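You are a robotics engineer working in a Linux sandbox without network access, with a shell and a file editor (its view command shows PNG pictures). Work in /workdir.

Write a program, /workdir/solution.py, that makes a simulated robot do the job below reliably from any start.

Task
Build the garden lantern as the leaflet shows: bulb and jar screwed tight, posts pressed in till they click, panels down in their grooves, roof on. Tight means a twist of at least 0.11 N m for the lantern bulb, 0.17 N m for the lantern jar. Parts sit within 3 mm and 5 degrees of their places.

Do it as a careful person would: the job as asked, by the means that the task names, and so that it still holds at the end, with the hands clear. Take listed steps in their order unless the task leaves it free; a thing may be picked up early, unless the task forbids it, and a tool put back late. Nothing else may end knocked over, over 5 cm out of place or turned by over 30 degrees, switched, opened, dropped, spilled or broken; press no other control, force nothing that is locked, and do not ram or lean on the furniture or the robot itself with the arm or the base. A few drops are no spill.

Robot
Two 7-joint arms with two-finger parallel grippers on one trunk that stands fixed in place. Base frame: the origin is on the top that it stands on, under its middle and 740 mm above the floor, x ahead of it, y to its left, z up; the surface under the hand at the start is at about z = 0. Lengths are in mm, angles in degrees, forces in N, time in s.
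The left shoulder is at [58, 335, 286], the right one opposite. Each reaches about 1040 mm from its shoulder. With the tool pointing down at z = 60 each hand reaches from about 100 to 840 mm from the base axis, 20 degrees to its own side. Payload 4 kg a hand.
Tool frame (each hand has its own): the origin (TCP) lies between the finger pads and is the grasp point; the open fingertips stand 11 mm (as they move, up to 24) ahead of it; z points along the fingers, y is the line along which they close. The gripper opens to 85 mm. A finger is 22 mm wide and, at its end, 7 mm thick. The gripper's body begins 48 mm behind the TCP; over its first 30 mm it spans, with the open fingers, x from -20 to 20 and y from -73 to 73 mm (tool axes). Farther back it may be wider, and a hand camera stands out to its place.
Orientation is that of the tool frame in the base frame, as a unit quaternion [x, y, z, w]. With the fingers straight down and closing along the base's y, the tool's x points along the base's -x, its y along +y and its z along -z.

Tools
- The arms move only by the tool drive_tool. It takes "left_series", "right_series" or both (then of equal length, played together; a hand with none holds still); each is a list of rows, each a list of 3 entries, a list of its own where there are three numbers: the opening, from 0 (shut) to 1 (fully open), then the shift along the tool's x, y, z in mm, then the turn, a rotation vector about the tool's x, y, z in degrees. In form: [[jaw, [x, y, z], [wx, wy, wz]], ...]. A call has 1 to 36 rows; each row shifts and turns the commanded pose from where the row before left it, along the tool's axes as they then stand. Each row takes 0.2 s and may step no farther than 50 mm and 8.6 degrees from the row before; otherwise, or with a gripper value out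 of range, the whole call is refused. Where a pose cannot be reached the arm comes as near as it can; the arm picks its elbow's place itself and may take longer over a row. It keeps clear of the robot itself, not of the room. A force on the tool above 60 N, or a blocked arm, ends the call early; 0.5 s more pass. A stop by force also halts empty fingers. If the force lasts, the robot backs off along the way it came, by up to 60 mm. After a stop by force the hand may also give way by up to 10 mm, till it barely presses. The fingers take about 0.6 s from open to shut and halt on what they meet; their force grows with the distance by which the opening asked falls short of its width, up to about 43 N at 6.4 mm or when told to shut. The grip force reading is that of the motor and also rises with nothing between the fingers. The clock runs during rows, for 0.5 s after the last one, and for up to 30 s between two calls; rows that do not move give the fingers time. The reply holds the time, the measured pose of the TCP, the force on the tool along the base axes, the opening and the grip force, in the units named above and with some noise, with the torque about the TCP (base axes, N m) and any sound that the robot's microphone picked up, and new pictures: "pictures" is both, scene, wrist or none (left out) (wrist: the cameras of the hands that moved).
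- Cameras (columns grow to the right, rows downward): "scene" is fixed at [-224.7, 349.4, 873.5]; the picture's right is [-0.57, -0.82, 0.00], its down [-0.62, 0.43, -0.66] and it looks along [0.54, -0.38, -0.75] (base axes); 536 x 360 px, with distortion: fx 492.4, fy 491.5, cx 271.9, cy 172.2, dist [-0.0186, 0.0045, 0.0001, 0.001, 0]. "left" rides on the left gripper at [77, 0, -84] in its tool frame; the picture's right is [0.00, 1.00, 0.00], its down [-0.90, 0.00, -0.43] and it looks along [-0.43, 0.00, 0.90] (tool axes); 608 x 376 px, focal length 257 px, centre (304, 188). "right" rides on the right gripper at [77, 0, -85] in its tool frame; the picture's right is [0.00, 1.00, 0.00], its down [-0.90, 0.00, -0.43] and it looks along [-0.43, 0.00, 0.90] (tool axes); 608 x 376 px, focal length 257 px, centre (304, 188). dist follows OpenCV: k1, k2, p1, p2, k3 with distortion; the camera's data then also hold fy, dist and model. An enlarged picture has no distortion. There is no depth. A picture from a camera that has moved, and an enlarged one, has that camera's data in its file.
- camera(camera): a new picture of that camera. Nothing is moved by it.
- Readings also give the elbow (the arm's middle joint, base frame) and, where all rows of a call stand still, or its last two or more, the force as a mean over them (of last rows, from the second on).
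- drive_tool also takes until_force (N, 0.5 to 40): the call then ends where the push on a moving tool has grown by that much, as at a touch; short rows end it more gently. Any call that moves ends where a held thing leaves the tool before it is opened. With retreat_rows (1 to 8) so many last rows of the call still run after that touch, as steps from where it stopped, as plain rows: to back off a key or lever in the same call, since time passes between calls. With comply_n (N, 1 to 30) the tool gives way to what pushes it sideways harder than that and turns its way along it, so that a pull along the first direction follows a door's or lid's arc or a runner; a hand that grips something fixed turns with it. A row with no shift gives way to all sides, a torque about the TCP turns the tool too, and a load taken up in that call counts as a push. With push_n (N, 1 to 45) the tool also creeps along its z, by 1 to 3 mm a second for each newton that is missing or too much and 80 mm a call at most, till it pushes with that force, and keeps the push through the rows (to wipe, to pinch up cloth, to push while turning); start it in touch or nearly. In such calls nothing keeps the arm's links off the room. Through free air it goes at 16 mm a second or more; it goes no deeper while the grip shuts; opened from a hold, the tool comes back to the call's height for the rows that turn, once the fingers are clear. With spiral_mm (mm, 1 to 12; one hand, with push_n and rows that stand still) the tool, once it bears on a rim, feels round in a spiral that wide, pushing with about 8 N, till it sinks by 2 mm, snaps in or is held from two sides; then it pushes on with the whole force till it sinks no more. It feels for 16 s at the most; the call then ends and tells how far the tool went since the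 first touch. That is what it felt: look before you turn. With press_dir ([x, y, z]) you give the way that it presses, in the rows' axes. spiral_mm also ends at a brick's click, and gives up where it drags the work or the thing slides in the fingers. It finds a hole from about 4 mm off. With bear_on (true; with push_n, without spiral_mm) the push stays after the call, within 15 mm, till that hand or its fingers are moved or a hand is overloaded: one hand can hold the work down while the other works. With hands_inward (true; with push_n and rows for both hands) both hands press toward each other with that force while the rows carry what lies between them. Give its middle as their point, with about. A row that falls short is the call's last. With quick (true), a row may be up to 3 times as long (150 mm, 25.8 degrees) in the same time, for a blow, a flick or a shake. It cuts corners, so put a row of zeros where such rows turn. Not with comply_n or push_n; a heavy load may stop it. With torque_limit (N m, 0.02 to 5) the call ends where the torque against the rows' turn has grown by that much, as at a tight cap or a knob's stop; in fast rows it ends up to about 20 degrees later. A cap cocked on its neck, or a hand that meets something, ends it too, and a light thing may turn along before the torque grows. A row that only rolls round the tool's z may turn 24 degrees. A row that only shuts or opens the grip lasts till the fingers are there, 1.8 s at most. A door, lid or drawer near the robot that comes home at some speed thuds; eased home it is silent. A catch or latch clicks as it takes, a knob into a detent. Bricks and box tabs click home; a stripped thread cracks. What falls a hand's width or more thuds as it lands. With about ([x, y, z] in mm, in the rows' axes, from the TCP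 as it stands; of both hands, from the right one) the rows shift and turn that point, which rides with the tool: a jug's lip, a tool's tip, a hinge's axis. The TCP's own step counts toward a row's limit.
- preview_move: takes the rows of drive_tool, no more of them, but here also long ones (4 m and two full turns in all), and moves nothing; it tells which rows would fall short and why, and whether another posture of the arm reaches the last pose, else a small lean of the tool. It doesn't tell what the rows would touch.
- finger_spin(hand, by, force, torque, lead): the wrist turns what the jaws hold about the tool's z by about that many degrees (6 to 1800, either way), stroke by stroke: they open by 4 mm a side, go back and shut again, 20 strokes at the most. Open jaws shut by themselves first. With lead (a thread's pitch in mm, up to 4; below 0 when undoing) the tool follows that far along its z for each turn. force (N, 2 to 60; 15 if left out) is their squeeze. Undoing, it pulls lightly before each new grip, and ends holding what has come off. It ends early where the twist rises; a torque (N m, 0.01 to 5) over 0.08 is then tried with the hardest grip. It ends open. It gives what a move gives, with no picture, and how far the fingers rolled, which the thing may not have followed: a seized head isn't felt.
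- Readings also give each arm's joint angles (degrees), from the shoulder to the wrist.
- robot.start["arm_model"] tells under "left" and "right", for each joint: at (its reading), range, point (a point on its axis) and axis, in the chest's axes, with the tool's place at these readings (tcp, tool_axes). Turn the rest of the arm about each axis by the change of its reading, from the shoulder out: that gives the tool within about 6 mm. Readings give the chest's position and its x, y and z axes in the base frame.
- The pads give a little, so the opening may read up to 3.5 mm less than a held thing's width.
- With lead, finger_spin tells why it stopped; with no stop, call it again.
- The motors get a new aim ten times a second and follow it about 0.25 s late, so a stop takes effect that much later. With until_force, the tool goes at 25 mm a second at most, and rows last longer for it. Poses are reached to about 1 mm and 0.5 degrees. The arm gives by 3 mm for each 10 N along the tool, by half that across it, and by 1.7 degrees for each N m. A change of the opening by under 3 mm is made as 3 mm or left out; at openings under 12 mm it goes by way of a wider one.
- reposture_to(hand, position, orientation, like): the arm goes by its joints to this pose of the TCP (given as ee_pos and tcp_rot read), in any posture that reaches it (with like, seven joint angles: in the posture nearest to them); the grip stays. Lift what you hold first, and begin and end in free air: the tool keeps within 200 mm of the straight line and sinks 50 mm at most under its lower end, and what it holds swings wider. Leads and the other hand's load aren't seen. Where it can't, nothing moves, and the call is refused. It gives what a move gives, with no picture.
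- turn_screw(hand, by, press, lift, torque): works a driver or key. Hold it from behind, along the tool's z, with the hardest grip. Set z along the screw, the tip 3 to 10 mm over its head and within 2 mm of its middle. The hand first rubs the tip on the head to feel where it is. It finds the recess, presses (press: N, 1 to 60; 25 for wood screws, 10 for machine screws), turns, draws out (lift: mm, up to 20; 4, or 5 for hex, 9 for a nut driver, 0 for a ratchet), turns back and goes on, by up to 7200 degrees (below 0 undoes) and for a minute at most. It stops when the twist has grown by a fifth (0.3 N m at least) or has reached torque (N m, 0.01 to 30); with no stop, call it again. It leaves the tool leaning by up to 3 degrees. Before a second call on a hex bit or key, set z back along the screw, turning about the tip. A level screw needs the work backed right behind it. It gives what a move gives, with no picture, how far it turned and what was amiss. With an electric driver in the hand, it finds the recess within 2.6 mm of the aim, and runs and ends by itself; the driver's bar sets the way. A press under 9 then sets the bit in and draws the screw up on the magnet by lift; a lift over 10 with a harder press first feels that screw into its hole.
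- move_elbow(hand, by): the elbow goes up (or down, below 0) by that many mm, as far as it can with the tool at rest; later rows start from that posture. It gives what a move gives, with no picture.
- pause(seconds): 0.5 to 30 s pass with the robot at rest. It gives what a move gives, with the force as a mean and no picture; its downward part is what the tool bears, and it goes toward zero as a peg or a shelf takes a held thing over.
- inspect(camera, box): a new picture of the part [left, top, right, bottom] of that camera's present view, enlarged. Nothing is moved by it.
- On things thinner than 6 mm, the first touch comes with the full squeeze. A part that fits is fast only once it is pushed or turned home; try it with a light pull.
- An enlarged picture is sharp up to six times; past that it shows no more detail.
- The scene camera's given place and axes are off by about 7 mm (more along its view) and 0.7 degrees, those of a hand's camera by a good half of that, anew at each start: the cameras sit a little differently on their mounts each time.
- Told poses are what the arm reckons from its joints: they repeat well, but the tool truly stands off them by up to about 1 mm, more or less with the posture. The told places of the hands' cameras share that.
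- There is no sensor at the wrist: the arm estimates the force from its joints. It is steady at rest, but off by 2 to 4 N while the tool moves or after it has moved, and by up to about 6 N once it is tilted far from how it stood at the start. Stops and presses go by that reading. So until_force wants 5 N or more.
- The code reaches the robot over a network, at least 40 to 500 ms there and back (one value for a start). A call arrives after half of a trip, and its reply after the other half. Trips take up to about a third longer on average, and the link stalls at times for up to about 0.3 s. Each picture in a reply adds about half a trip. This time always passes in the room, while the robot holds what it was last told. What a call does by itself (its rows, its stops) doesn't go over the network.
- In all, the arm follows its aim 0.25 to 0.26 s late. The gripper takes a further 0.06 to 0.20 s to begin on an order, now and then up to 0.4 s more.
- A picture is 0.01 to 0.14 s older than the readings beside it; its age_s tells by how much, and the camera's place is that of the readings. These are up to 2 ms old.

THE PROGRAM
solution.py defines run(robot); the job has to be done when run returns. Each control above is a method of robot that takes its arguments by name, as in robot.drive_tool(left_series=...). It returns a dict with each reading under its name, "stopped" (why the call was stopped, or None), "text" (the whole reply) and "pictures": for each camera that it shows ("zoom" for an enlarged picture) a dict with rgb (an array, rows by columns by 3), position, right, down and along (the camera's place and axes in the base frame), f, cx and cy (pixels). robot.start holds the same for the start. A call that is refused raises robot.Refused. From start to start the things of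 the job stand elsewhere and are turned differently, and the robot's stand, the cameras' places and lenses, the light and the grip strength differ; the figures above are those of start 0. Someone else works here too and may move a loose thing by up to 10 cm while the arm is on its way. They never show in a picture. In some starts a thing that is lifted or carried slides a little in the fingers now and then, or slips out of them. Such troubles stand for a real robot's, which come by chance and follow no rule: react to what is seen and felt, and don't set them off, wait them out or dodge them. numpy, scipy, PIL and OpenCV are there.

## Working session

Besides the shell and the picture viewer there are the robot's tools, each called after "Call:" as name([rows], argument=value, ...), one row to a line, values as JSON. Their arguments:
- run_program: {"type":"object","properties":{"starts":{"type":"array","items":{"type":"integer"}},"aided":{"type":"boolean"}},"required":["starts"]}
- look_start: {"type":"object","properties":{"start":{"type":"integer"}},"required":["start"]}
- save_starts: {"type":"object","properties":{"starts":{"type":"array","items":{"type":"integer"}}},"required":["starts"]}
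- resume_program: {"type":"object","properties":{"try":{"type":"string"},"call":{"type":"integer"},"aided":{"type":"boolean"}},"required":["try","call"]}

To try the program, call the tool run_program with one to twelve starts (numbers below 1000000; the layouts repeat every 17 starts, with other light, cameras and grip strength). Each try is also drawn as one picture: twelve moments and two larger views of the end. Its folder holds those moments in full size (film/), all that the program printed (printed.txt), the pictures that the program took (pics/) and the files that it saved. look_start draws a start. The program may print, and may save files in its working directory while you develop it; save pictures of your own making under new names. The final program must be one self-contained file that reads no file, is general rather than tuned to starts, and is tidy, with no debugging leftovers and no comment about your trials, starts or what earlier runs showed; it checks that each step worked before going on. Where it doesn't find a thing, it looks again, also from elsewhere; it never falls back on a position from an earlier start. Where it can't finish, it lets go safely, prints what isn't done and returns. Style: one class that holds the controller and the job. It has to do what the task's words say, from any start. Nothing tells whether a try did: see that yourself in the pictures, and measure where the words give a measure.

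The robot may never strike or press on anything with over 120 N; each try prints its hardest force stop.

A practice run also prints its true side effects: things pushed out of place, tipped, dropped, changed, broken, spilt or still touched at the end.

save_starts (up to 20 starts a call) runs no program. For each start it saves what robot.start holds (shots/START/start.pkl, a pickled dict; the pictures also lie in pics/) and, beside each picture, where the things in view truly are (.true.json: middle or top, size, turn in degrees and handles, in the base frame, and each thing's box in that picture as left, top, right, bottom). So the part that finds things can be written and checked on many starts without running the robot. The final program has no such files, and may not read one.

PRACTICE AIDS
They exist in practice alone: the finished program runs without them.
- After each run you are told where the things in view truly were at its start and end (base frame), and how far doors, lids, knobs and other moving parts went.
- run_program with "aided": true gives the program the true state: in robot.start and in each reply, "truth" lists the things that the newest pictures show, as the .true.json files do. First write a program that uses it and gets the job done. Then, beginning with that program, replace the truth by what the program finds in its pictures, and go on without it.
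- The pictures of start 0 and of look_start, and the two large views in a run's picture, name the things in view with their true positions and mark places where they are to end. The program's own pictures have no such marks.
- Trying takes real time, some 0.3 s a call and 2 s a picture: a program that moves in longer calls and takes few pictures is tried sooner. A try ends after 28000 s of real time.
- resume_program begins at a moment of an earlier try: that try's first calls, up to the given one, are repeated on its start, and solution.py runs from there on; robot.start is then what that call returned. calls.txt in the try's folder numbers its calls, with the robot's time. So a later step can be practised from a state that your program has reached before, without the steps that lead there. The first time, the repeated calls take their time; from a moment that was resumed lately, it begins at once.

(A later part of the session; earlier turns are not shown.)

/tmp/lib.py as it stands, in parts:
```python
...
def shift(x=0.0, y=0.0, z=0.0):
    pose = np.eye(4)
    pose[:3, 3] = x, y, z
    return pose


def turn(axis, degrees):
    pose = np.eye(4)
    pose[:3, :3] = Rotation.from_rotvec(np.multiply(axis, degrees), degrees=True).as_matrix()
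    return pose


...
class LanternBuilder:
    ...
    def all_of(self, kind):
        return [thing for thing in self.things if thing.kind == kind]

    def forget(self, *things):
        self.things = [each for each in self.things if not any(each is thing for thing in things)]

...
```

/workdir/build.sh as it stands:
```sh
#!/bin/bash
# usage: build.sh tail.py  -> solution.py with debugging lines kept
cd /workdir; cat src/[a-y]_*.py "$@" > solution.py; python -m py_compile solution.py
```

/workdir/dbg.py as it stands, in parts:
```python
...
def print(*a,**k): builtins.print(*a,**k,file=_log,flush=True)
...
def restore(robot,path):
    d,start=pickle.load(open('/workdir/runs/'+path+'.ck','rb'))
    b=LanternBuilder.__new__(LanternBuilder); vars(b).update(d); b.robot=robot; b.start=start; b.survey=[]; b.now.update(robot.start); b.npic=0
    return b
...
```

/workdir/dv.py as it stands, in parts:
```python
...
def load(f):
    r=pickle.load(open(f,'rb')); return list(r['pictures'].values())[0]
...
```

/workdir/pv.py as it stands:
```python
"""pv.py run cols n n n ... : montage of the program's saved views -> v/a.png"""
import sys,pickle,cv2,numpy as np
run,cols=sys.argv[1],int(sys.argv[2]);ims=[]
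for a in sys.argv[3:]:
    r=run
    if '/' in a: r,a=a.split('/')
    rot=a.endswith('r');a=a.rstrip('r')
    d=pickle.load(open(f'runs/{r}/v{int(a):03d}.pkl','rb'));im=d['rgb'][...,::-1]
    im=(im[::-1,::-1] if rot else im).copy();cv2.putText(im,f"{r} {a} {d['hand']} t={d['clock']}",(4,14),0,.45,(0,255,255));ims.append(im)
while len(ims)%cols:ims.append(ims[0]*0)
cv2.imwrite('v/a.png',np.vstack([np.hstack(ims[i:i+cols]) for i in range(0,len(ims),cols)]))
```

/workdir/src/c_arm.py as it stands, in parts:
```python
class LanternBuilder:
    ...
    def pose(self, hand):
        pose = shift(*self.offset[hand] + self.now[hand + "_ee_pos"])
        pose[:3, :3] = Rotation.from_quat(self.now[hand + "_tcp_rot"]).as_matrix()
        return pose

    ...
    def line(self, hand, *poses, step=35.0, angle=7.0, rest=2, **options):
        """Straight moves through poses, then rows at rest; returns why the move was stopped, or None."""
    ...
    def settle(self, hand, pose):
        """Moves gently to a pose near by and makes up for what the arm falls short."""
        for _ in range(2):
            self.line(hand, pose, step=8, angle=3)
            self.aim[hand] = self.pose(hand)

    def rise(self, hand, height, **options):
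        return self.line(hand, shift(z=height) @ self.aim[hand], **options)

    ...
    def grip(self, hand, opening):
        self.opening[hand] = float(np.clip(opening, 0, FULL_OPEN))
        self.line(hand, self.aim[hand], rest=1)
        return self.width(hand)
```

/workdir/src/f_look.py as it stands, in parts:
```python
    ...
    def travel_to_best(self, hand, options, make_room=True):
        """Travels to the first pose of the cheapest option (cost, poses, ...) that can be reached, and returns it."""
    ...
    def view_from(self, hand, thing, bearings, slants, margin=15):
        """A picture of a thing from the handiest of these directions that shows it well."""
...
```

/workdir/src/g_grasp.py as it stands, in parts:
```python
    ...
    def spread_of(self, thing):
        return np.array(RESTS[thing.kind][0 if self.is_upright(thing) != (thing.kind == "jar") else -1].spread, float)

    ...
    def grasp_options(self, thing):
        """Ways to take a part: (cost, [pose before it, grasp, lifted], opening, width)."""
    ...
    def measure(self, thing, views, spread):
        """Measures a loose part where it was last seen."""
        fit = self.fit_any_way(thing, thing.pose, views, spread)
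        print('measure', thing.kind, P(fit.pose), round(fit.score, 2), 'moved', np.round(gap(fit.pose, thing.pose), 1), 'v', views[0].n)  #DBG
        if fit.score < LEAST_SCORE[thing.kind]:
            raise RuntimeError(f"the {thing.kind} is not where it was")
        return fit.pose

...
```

Call:
resume_program(try="021_start28", call=471)

```text
start 28: the program ran to its end; ended at 960 s after 22 calls; force stops 0; side effects: gl panel3 is still touched; picture: runs/023_start28/film.png
truly, at the start (base frame, mm): lantern plinth middle [340.0, -50.0, 40.0], turned -37.0 degrees; pierced panel middle [229.0, 259.0, 65.0], turned -90.0 degrees; pierced panel middle [289.0, 259.0, 65.0], turned -90.0 degrees; pierced panel middle [349.0, 259.0, 65.0], turned -90.0 degrees; pierced panel middle [409.0, 259.0, 65.0], turned -90.0 degrees; lantern roof middle [347.0, -396.0, 45.0], turned -170.0 degrees; lantern bulb middle [228.0, 110.0, 24.0], turned 108.0 degrees; lantern jar middle [433.0, 37.0, 26.0], turned -85.0 degrees; grooved post middle [211.0, -226.0, 77.0], turned -97.0 degrees; grooved post middle [205.0, -279.0, 77.0], turned -97.0 degrees; grooved post middle [199.0, -333.0, 77.0], turned -97.0 degrees; grooved post middle [193.0, -387.0, 77.0], turned -97.0 degrees; lantern leaflet middle [606.0, -76.0, 133.0], turned -91.0 degrees; panel board middle [319.0, 214.0, 16.0], turned -90.0 degrees; post board middle [297.0, -317.0, 14.0], turned -97.0 degrees
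truly, at the end (base frame, mm): lantern plinth middle [340.0, -50.0, 40.0], turned -37.0 degrees; pierced panel middle [304.0, -23.0, 102.0], turned -127.0 degrees; pierced panel middle [313.0, -86.0, 102.0], turned 143.0 degrees; pierced panel middle [376.0, -78.0, 102.0], turned -127.0 degrees; pierced panel middle [408.0, 258.0, 244.0], turned -90.0 degrees; lantern roof middle [347.0, -396.0, 45.0], turned -170.0 degrees; lantern jar middle [340.0, -50.0, 97.0], turned -138.0 degrees; grooved post middle [403.0, -41.0, 95.0], turned -127.0 degrees; grooved post middle [349.0, -113.0, 95.0], turned -127.0 degrees; grooved post middle [277.0, -59.0, 95.0], turned -126.0 degrees; grooved post middle [331.0, 13.0, 95.0], turned -127.0 degrees; panel board middle [319.0, 214.0, 16.0], turned -90.0 degrees; post board middle [297.0, -317.0, 14.0], turned -97.0 degrees; lantern leaflet middle [606.0, -76.0, 133.0], turned -91.0 degrees
```

```bash
cd /workdir && cat $(ls -d runs/* | tail -1)/log.txt
```

```text
gripped 944.5 F [1.5 3.2 0.4] w 2.9 32.5 [-0.2 -0.3  1.2] [ 0.2 -0.   0.5] 0.94 v 1
up 946.0 F [ 2.4  2.3 -1.8] w 2.9 32.6 [-0.1 -0.3  1.1] [ 0.2 -0.1  0.5] 0.94 v 2
up 947.5 F [ 3.1  1.8 -2.3] w 2.9 32.8 [-0.6 -0.3  0.8] [ 0.1 -3.4  0.5] 0.96 v 3
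up 949.0 F [ 1.2  1.9 -1.9] w 2.9 32.7 [-0.5 -0.2 -0.3] [ 0.1 -0.1  0.5] 0.9 v 4
up 950.5 F [ 1.3  2.5 -2. ] w 2.9 32.8 [-0.4 -0.3  0. ] [ 0.1 -0.1  0.5] 0.91 v 5
up 952.0 F [ 0.8  0.6 -3.9] w 2.9 32.9 [-1.7 -0.3  0.1] [ 0.1 -0.3  0.5] 0.95 v 6
up 953.4 F [ 1.7  1.2 -3.6] w 2.9 32.6 [-0.5 -0.2 -0.3] [ 0.1 -0.   0.5] 0.92 v 7
lifted 956.7 F [ 0.9  2.6 -1.1] w 2.9 32.7 [-0.4 -0.2  0. ] [0.1 0.  0.6] 0.9 v 8
move 958.4 F [2.  4.3 0.2] w 2.9 32.7 [-1.6 -0.2 -4.3] [ 0.2 -1.2  0.4] 0.93 v 9
move 960.1 F [ 2.3  0.7 -0.8] w 2.9 32.8 [-0.3 -0.3  0.2] [ 0.1 -0.   0.5] 0.9 v 10
```

```bash
cd /workdir && grep -n pause runs/021_start34/calls.txt | sed -n 7p; cat > e7.py <<'E'
def run(robot):
    b=restore(robot,'021_start34/step6');h='left';R={};rng=np.random.default_rng(1)
    V=[(28,0),(42,0),(15,0),(28,1.5),(34,0)];k=0
    for t in sorted(b.all_of('panel'),key=lambda t:-t.pose[0,3])[:3]:
        views=[b.view_from(h,t,range(0,360,45),[s],margin=25) for s in (40,5)];t.pose=b.measure(t,views,b.spread_of(t)*1.5)
        _,poses,_,_=b.travel_to_best(h,b.grasp_options(t));b.grip(h,16);b.settle(h,poses[1])
        for n in range(50):
            d,o=V[k%len(V)];k+=1
            g=poses[1]@shift(rng.normal()*1,rng.normal()*.4,d-28)@turn(rng.normal(size=3),.3)
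            b.line(h,g,step=8);b.grip(h,o);z=b.pose(h)[2,3];ff=b.now[h+'_finger_force']
            up=shift(z=45)@g;b.line(h,up,up@shift(x=20),up,shift(z=28)@g,step=10,rest=0)
            b.line(h,shift(z=-3)@g,step=3,until_force=8);s=b.pose(h)[2,3]-z
            R.setdefault((d,o),[ff]).append(round(float(s),1))
            b.grip(h,16)
            if s>15: print('lost',d,o);b.rise(h,80);break
    for v,r in R.items():print(v,'force',r[0],'n',len(r)-1,'median',np.median(r[1:]),[x for x in r[1:] if abs(x)>1])
E
./build.sh dbg.py e7.py
```

```text
345:345 715.2 s pause
```

Call:
resume_program(try="021_start34", call=345)

```text
start 34: the program ran to its end; ended at 818 s after 57 calls; force stops 0; side effects: none; picture: runs/024_start34/film.png
truly, at the start (base frame, mm): lantern plinth middle [330.0, -36.0, 40.0], turned 95.0 degrees; pierced panel middle [241.0, 244.0, 65.0], turned -95.0 degrees; pierced panel middle [301.0, 239.0, 65.0], turned -95.0 degrees; pierced panel middle [361.0, 234.0, 65.0], turned -95.0 degrees; pierced panel middle [420.0, 229.0, 65.0], turned -95.0 degrees; lantern roof middle [423.0, -386.0, 44.0], turned -106.0 degrees; lantern bulb middle [191.0, 93.0, 25.0], turned -166.0 degrees; lantern jar middle [336.0, 131.0, 35.0], turned 51.0 degrees; grooved post middle [218.0, -244.0, 77.0], turned -88.0 degrees; grooved post middle [220.0, -298.0, 77.0], turned -88.0 degrees; grooved post middle [222.0, -352.0, 77.0], turned -88.0 degrees; grooved post middle [224.0, -406.0, 77.0], turned -88.0 degrees; lantern leaflet middle [601.0, -68.0, 133.0], turned -91.0 degrees; panel board middle [327.0, 192.0, 16.0], turned -95.0 degrees; post board middle [316.0, -322.0, 14.0], turned -88.0 degrees
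truly, at the end (base frame, mm): lantern plinth middle [330.0, -37.0, 40.0], turned 95.0 degrees; pierced panel middle [241.0, 244.0, 65.0], turned -95.0 degrees; pierced panel middle [299.0, 240.0, 65.0], turned -95.0 degrees; pierced panel middle [363.0, 233.0, 65.0], turned -95.0 degrees; pierced panel middle [420.0, 228.0, 65.0], turned -95.0 degrees; lantern roof middle [423.0, -386.0, 44.0], turned -106.0 degrees; lantern jar middle [330.0, -37.0, 97.0], turned 22.0 degrees; grooved post middle [379.0, -77.0, 95.0], turned -85.0 degrees; grooved post middle [289.0, -85.0, 95.0], turned -84.0 degrees; grooved post middle [281.0, 4.0, 95.0], turned -85.0 degrees; grooved post middle [371.0, 12.0, 95.0], turned 95.0 degrees; panel board middle [327.0, 192.0, 16.0], turned -95.0 degrees; lantern leaflet middle [601.0, -68.0, 133.0], turned -91.0 degrees; post board middle [316.0, -321.0, 14.0], turned -88.0 degrees
```

```bash
cd /workdir && tail -12 $(ls -d runs/* | tail -1)/log.txt | cut -c1-200; echo; grep -B3 -A12 'At 388' runs/021_start30/log.txt | cut -c1-170; python pv.py 021_start30 2 36 37 021_start32/33 021_start32/34 021_start65/13 021_start65/14
```

```text
measure panel [420.3 229.8  66. ] z[-0.1 -0.2 57.3] x85.4 0.92 moved [0.4 0.1] v 1
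lost 28 1.5
measure panel [360.6 234.7  65.5] z[-0.  -0.1 57.3] x85.4 0.94 moved [0.2 0.3] v 3
lost 34 0
measure panel [300.8 239.   65.5] z[ 0.1  0.3 57.3] x85.3 0.96 moved [1.1 0.3] v 5
lost 28 0
(28, 0) force 24.8 n 2 median 10.9 [22.0]
(42, 0) force 25.0 n 1 median -0.1 []
(15, 0) force 24.9 n 1 median -0.1 []
(28, 1.5) force 24.5 n 1 median 22.0 [22.0]
(34, 0) force 25.3 n 1 median 21.9 [21.9]

measure jar [310.9 151.4  36.5] z[ 45.9 -34.2   0.5] x142.7 0.74 moved [2.9 0.9] v 35
pick left cost 70 short 0.9 width 51.6 [ 11.5  49.5 -36.9 107.9  28.3  59.1 -28.6] 362.1
held jar change [ 2.1 -0.2  1.3] [ 0.  -0.1 -0.1] [0.71, 0] v 36
At 388 s: the right hand did not get the jar.
At  ['add_part', 'fetch', 'hand_over']
held jar change [ 0.1 -0.1  0.1] [ 0.   0.  -0.1] [0.73, 0] v 38
At 405 s: the right hand did not get the jar.
At  ['add_part', 'fetch', 'hand_over']
find plinth [('[374.4 -49.   -0.2] z[ 0.1 -0.1 57.3] x21.5', (0.81, 0.75), 1)]
   plinth [374.4 -49.   -0.2] z[ 0.1 -0.1 57.3] x21.5 (0.81, 0.75)
   leaflet [606.8   1.7   4.3] z[ 0.2 -0.2 57.3] x-2.5 (0.71, 0.87)
   roof [ 341.9 -320.1   44.5] z[ 0.4  0.9 57.3] x51.0 (0.5, 0.64)
   board [329.3 200.8  -1.1] z[-0.   0.1 57.3] x2.1 (0.63, 0.75)
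   board [ 305.3 -335.5    0.8] z[ 0.1 -0.1 57.3] x170.3 (0.62, 0.69)
   racks [329.3 200.8  -1.1] z[-0.   0.1 57.3] x2.1 
   panel [237.4 242.5  64.3] z[-0.2 -0.4 57.3] x91.8 (1, 0.91)
```

```bash
cd /workdir && cat > e7.py <<'E'
def run(robot):
    b=restore(robot,'021_start34/step6');h='left';R={};rng=np.random.default_rng(1)
    V=[(28,0),(42,0),(15,0),(28,1.5),(35,0)];k=0
    for t in sorted(b.all_of('panel'),key=lambda t:-t.pose[0,3])[:3]:
        views=[b.view_from(h,t,range(0,360,45),[s],margin=25) for s in (40,5)];t.pose=b.measure(t,views,b.spread_of(t)*1.5)
        _,poses,_,_=b.travel_to_best(h,b.grasp_options(t));b.grip(h,16);b.settle(h,poses[1]);b.grip(h,0)
        home=shift(-9,-100)@poses[1];b.line(h,shift(z=40)@poses[1],shift(z=40)@home,step=10);b.line(h,shift(z=-3)@home,step=4,until_force=8);b.grip(h,13)
        for n in range(50):
            d,o=V[k%len(V)];k+=1
            g=home@shift(rng.normal()*1,rng.normal()*.6,d-28)@turn(rng.normal(size=3),.3)
            b.line(h,g,step=8,rest=0);b.grip(h,o);z=b.pose(h)[2,3];ff=b.now[h+'_finger_force']
            up=shift(z=30)@g;b.line(h,up,up@turn(Z,10),up,step=10,rest=0)
            b.line(h,shift(z=-3)@g,step=4,until_force=8,rest=0);s=b.pose(h)[2,3]-z
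            R.setdefault((d,o),[ff]).append(round(float(s),1))
            b.grip(h,13)
            if s<-2 or s>d-3: print('lost',d,o);break
        b.rise(h,100);b.forget(t)
    for v,r in R.items():print(v,'force',r[0],'n',len(r)-1,'median',np.median(r[1:]),[x for x in r[1:] if abs(x)>1])
E
./build.sh dbg.py e7.py
```

```text
(no output)
```

Call:
resume_program(try="021_start34", call=345)

```text
start 34: the program ran to its end; ended at 1617 s after 549 calls; force stops 0; side effects: none; picture: runs/025_start34/film.png
truly, at the start (base frame, mm): lantern plinth middle [330.0, -36.0, 40.0], turned 95.0 degrees; pierced panel middle [241.0, 244.0, 65.0], turned -95.0 degrees; pierced panel middle [301.0, 239.0, 65.0], turned -95.0 degrees; pierced panel middle [361.0, 234.0, 65.0], turned -95.0 degrees; pierced panel middle [420.0, 229.0, 65.0], turned -95.0 degrees; lantern roof middle [423.0, -386.0, 44.0], turned -106.0 degrees; lantern bulb middle [191.0, 93.0, 25.0], turned -166.0 degrees; lantern jar middle [336.0, 131.0, 35.0], turned 51.0 degrees; grooved post middle [218.0, -244.0, 77.0], turned -88.0 degrees; grooved post middle [220.0, -298.0, 77.0], turned -88.0 degrees; grooved post middle [222.0, -352.0, 77.0], turned -88.0 degrees; grooved post middle [224.0, -406.0, 77.0], turned -88.0 degrees; lantern leaflet middle [601.0, -68.0, 133.0], turned -91.0 degrees; panel board middle [327.0, 192.0, 16.0], turned -95.0 degrees; post board middle [316.0, -322.0, 14.0], turned -88.0 degrees
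truly, at the end (base frame, mm): lantern plinth middle [330.0, -37.0, 40.0], turned 95.0 degrees; pierced panel middle [241.0, 244.0, 65.0], turned -95.0 degrees; pierced panel middle [335.0, 137.0, 18.0], turned -88.0 degrees; pierced panel middle [297.0, 137.0, 20.0], turned -94.0 degrees; pierced panel middle [409.0, 121.0, 65.0], turned -95.0 degrees; lantern roof middle [423.0, -386.0, 44.0], turned -106.0 degrees; lantern jar middle [330.0, -37.0, 97.0], turned 22.0 degrees; grooved post middle [379.0, -77.0, 95.0], turned -85.0 degrees; grooved post middle [289.0, -85.0, 95.0], turned -84.0 degrees; grooved post middle [281.0, 4.0, 95.0], turned -85.0 degrees; grooved post middle [371.0, 12.0, 95.0], turned 95.0 degrees; panel board middle [327.0, 192.0, 16.0], turned -95.0 degrees; lantern leaflet middle [601.0, -68.0, 133.0], turned -91.0 degrees; post board middle [316.0, -321.0, 14.0], turned -88.0 degrees
```

```bash
cd /workdir && tail -12 $(ls -d runs/* | tail -1)/log.txt | cut -c1-200
```

```text
measure panel [420.3 229.7  66. ] z[-0.1 -0.1 57.3] x85.4 0.93 moved [0.4 0.2] v 1
measure panel [360.6 234.3  65.2] z[-0.  -0.  57.3] x85.4 0.95 moved [0.5 0.3] v 3
measure panel [300.8 239.2  65.5] z[ 0.   0.1 57.3] x85.4 0.87 moved [0.9 0.2] v 5
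lost 42 0
(28, 0) force 24.7 n 21 median 0.0 []
(42, 0) force 25.1 n 21 median 0.0 [-3.4]
(15, 0) force 24.6 n 20 median -0.1 []
(28, 1.5) force 24.7 n 20 median 0.05 []
(35, 0) force 24.8 n 20 median -0.1 []
```

View /workdir/v/a.png

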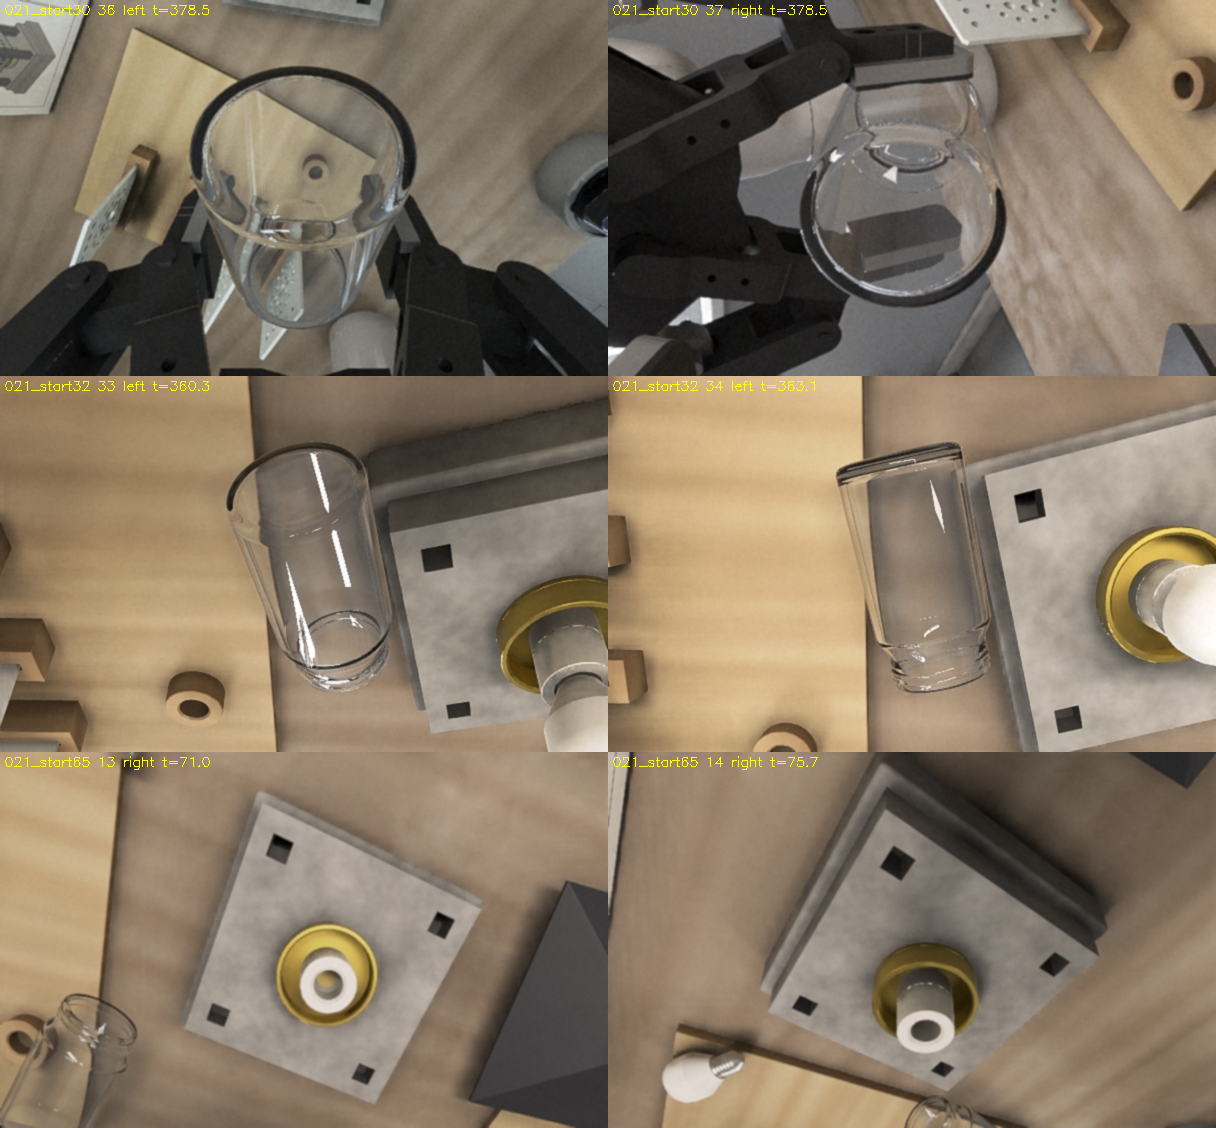

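```bash
cd /workdir; grep -n pause runs/021_start28/calls.txt | sed -n 7p; sed -i 's/021_start34/021_start28/; s/range(50)/range(40)/; s/shift(-9,-100)@poses\[1\]/shift(*(np.array([470,330,200])[k\/\/40]-poses[1][0,3],-110))@poses[1]/; s/        b.rise(h,100);b.forget(t)/        b.rise(h,100);b.forget(t);k=(k+39)\/\/40*40/; s/shift(z=40)@poses\[1\],shift(z=40)@home/shift(z=140)@poses[1],shift(z=140)@home/' e7.py; sed -i "s/b.line(h,shift(z=-3)@home,step=4,until_force=8);/b.line(h,shift(z=-13)@home,step=5,until_force=8);home=b.pose(h);/" e7.py; ./build.sh dbg.py e7.py; grep -n home e7.py | head -1
```

```text
339:339 708.7 s pause
7:        home=shift(*(np.array([470,330,200])[k//40]-poses[1][0,3],-110))@poses[1];b.line(h,shift(z=140)@poses[1],shift(z=140)@home,step=10);b.line(h,shift(z=-13)@home,step=5,until_force=8);home=b.pose(h);b.grip(h,13)
```

Call:
resume_program(try="021_start28", call=339)

```text
start 28: the program ran to its end; ended at 1191 s after 284 calls; force stops 0; side effects: none; picture: runs/026_start28/film.png
truly, at the start (base frame, mm): lantern plinth middle [340.0, -50.0, 40.0], turned -37.0 degrees; pierced panel middle [229.0, 259.0, 65.0], turned -90.0 degrees; pierced panel middle [289.0, 259.0, 65.0], turned -90.0 degrees; pierced panel middle [349.0, 259.0, 65.0], turned -90.0 degrees; pierced panel middle [409.0, 259.0, 65.0], turned -90.0 degrees; lantern roof middle [347.0, -396.0, 45.0], turned -170.0 degrees; lantern bulb middle [228.0, 110.0, 24.0], turned 108.0 degrees; lantern jar middle [433.0, 37.0, 26.0], turned -85.0 degrees; grooved post middle [211.0, -226.0, 77.0], turned -97.0 degrees; grooved post middle [205.0, -279.0, 77.0], turned -97.0 degrees; grooved post middle [199.0, -333.0, 77.0], turned -97.0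 degrees; grooved post middle [193.0, -387.0, 77.0], turned -97.0 degrees; lantern leaflet middle [606.0, -76.0, 133.0], turned -91.0 degrees; panel board middle [319.0, 214.0, 16.0], turned -90.0 degrees; post board middle [297.0, -317.0, 14.0], turned -97.0 degrees
truly, at the end (base frame, mm): lantern plinth middle [340.0, -50.0, 40.0], turned -37.0 degrees; pierced panel middle [229.0, 259.0, 65.0], turned -90.0 degrees; pierced panel middle [267.0, 165.0, 22.0], turned -93.0 degrees; pierced panel middle [323.0, 373.0, 45.0], turned 90.0 degrees; pierced panel middle [416.0, 145.0, 11.0], turned -91.0 degrees; lantern roof middle [347.0, -396.0, 45.0], turned -170.0 degrees; lantern jar middle [340.0, -50.0, 97.0], turned -138.0 degrees; grooved post middle [403.0, -41.0, 95.0], turned -127.0 degrees; grooved post middle [349.0, -113.0, 95.0], turned -127.0 degrees; grooved post middle [277.0, -59.0, 95.0], turned -126.0 degrees; panel board middle [319.0, 214.0, 16.0], turned -90.0 degrees; lantern leaflet middle [606.0, -76.0, 133.0], turned -91.0 degrees; post board middle [297.0, -317.0, 14.0], turned -97.0 degrees
```

```bash
cd /workdir && tail -12 $(ls -d runs/* | tail -1)/log.txt | cut -c1-200; head -4 runs/021_start65/log.txt | cut -c1-200; grep -h '^find plinth' runs/021*/log.txt | awk '{print}' | grep ', 0)\]' | cut -c14-100; grep -h '^calib' runs/021*/log.txt | paste - - | cut -c1-150
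```

```text
measure panel [409.3 258.7  65.1] z[-0.2  0.  57.3] x90.7 0.93 moved [2.3 0.5] v 1
  !drive_tool t 801.9 p [471.  149.6 151.6] F [ 1.6 -0.8 -2.8] T [0.2, 0.33, -0.06] w 0.0 j7 -94.6 | stopped in row 8 (left hand): the held thing left the tool; cp is now the measured one
lost 15 0
measure panel [349.  258.6  63.6] z[-0.1  0.2 57.3] x90.6 0.89 moved [2.6 0.4] v 3
  !drive_tool t 829.8 p [329.6 148.3 256.3] F [-1.   1.5  0.5] T [-0.12, -0.01, -0.03] w 0.0 j7 -123.6 | heard: thud / stopped in row 29 (left hand): the held thing left the tool; cp is now the measur
lost 28 0
measure panel [289.4 258.7  65.9] z[-0.3 -0.2 57.3] x90.8 0.93 moved [1.4 1. ] v 5
(28, 0) force 32.4 n 11 median 0.0 [-3.7]
(42, 0) force 33.0 n 10 median -0.05 [14.9]
(15, 0) force 32.6 n 10 median 0.0 [-3.6]
(28, 1.5) force 32.9 n 9 median 0.1 []
(35, 0) force 32.6 n 9 median 0.0 [7.2, 21.3]
find plinth [('[315.1 -72.6   2.6] z[-0.  -0.1 57.3] x86.6', (0.75, 0.58), 0)]
cal scores right [0.93, 0.93, 0.35, 0.33]
At 76 s: the plinth is not seen clearly.
At  ['<lambda>', 'look_round', 'calibrate_on_plinth']
('[281.2 -13.2  -2.9] z[-0.   0.2 57.3] x76.3', (0.74, 0.58), 0)]
('[336.1 -47.2  -2.1] z[ 0.1  0.  57.3] x53.2', (0.75, 0.7), 0)]
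('[368.5 -44.1  -2.7] z[ 0.1 -0.  57.3] x21.6', (0.73, 0.53), 0)]
('[297.2   4.1   1.6] z[-0.1 -0.1 57.3] x14.3', (0.74, 0.59), 0)]
('[ 285.7 -100.8    2.7] z[-0.  -0.2 57.3] x-0.1', (0.75, 0.59), 0)]
('[322.2 -31.8   2.6] z[ 0.1  0.1 57.3] x4.8', (0.77, 0.62), 0)]
('[230.4  -8.1   2.1] z[-0.1 -0.1 57.3] x38.9', (0.78, 0.58), 0)]
('[296.5  91.9  -4.3] z[ 0.1  0.1 57.3] x59.3', (0.75, 0.55), 0)]
('[292.4  47.6  -2.3] z[-0.   0.2 57.3] x43.6', (0.73, 0.54), 0)]
('[300.   18.4   6.3] z[ 0.  -0.2 57.3] x77.0', (0.71, 0.56), 0)]
('[315.1 -72.6   2.6] z[-0.  -0.1 57.3] x86.6', (0.75, 0.58), 0)]
('[315.3 -72.7   3. ] z[-0.  -0.1 57.3] x86.6', (0.74, 0.58), 0)]
('[315.1 -72.7   3.2] z[ 0.  -0.1 57.3] x86.6', (0.74, 0.58), 0)]
('[315.2 -72.6   2.7] z[-0.  -0.2 57.3] x86.6', (0.75, 0.59), 0)]
calib right [ 0.74 -5.95 -3.5   0.24 -0.02 -0.01] 0.107	calib left [-0.15 -1.49 -8.45 -0.18  0.04 -0.04] 0.118
calib right [-4.18  2.86 -1.94 -0.18  0.02 -0.2 ] 0.165	calib left [-0.42 -0.23  3.01 -0.05  0.04 -0.33] 0.158
calib right [ 1.75  0.56  8.94  0.26 -0.28  0.18] 0.151	calib left [-3.16  3.11 -0.59 -0.3  -0.   -0.15] 0.193
calib right [ 0.7   2.53  3.19  0.07 -0.06  0.11] 0.16	calib left [ 1.16  0.16 -3.7   0.33  0.66 -0.16] 0.117
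calib right [-2.89  0.31 -2.03 -0.09  0.27  0.13] 0.34	calib left [-0.82  3.36  2.34  0.02  0.09  0.05] 0.138
calib right [-2.31  3.26  2.57 -0.43 -0.33  0.04] 0.12	calib left [-1.81  1.39 -4.95  0.16  0.22 -0.06] 0.131
calib right [ 1.49  4.45  1.3   0.18 -0.16 -0.02] 0.148	calib left [ 0.64 -0.81 -2.28  0.13 -0.06 -0.22] 0.131
calib right [-3.48 -0.29  0.41 -0.2  -0.72  0.48] 0.177	calib left [-1.63  4.88 -3.46  0.31  0.29 -0.04] 0.122
calib right [-2.79 -3.24  7.63 -0.52 -0.4   0.14] 0.244	calib left [ 1.3  -0.65 -2.49 -0.02  0.2  -0.07] 0.122
calib right [ 3.47  0.55 15.44 -0.31 -0.05  0.14] 0.156	calib left [ 2.09 -3.38  5.45 -0.37  0.54 -0.12] 0.139
```

```bash
cd /workdir && python - <<'E'
import pickle,glob,re
for f in sorted(glob.glob('runs/01[78]*/step2.ck')+glob.glob('runs/021*/step2.ck')):
    d,_=pickle.load(open(f,'rb'));T=open(f.replace('step2.ck','log.txt')).read()
    H=re.findall(r'^held (\w+) change \[(.*?)\] \[(.*?)\]',T,re.M)
    print(f[5:-9],max(d['now']['left_finger_force'],d['now']['right_finger_force']),'panel z',*[v.split()[2] for k,v,r in H if k=='panel'],'| post x,z,rot',*['%s,%s,%s'%(v.split()[0],v.split()[2],r.split()[1]) for k,v,r in H if k=='post'],'| roof',*[v.split()[2] for k,v,r in H if k=='roof'])
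E
```

```text
017_start3 21.8 panel z 0.3 -0.3 -0.6 -1.9 | post x,z,rot 0.4,2.1,0. -0.4,1.7,-0.1 -0.4,1.9,-0.2 -0.3,2.3,-0.1 | roof -0.
017_start5 30.6 panel z 0.1 0.5 -0.4 0.3 | post x,z,rot -0.5,4.,0.1 0.,3.6,0.1 -0.4,2.9,-0.2 -0.1,3.3,-0.2 | roof 0.2
018_start18 31.7 panel z 0.9 -0.3 0.3 -4.4 | post x,z,rot 0.1,1.,-0.2 0.4,2.,-1.8 -0.2,2.,-0.1 -0.2,-1.2,0.2 | roof -0.2
018_start19 29.3 panel z 0.6 0.7 0.2 0.3 0.4 -0.2 | post x,z,rot 0.9,2.1,0.6 0.2,1.8,-0.1 -0.4,2.1,-0. -0.8,0.4,-0.5 | roof 0.2
018_start21 27.4 panel z -18.6 -2.5 -3. -6.9 2. -3.9 | post x,z,rot -1.5,1.3,-0.9 0.3,0.1,-0.2 -0.5,2.4,-0.5 -0.2,2.2,-0.4 | roof
018_start24 23.3 panel z 0. -0.3 -0.5 -0.4 | post x,z,rot 0.3,4.3,0. -0.3,3.3,-0.3 -0.7,4.1,-0.3 -1.,2.,-0.4 | roof 0.2
018_start25 26.4 panel z -0.8 -4.5 -2.9 -1.1 | post x,z,rot -0.9,3.6,0.1 0.,2.7,0.3 -0.5,-1.2,-5.6 0.1,3.7,-0. | roof -2.2
018_start29 32.7 panel z -0.3 -0.3 -0.1 -0.5 | post x,z,rot -0.6,2.,0.1 -0.7,2.1,0.2 -0.4,0.7,-0.4 -0.3,1.9,0.3 | roof -0.2
021_start27 25.6 panel z -4.4 -0.9 -22.2 0.3 | post x,z,rot 0.3,2.1,0.1 0.5,1.,0.3 0.6,-0.5,0.3 1.,1.1,-0.1 | roof 0.2
021_start28 28.3 panel z 0.2 -6.3 0.8 5.2 | post x,z,rot 0.1,-0.8,-3.2 -1.3,-0.9,-0.4 -1.8,-0.3,-1.5 -1.,0.4,0.6 | roof
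021_start33 30.8 panel z -0.3 -0.8 0. 0.5 | post x,z,rot 0.6,2.,0.1 -0.5,2.9,0. -1.4,2.4,-0.5 -1.3,2.8,-1.2 | roof -0.3
021_start34 18.0 panel z 0.4 0.4 -0.5 -0. | post x,z,rot 0.2,1.6,0. 0.,1.6,0.1 -0.5,1.2,0. -1.1,0.8,-0.7 | roof -0.1
021_start36 25.4 panel z 2.3 0.4 0.7 1.1 | post x,z,rot -0.,2.2,0.1 -0.6,1.8,-0.2 -1.1,1.5,-0.7 -0.4,0.8,-0.1 | roof 0.1
021_start38 32.6 panel z -0.6 0.5 0.1 -0.5 | post x,z,rot 0.7,2.3,-0.4 -0.8,0.7,0.1 -0.3,0.8,-1. 0.4,1.8,0.3 | roof -0.8
021_start40 21.5 panel z -1.1 -1. -1.1 -0.3 | post x,z,rot 0.8,1.6,0.2 1.8,-0.5,-0.3 1.7,-2.5,-0.1 1.,4.6,0.2 | roof 0.8
021_start43 28.2 panel z 0.8 0.1 -0.7 | post x,z,rot -0.3,4.5,-0.8 -1.8,3.8,0. -1.9,2.5,-0.2 -1.4,0.3,0. | roof
```

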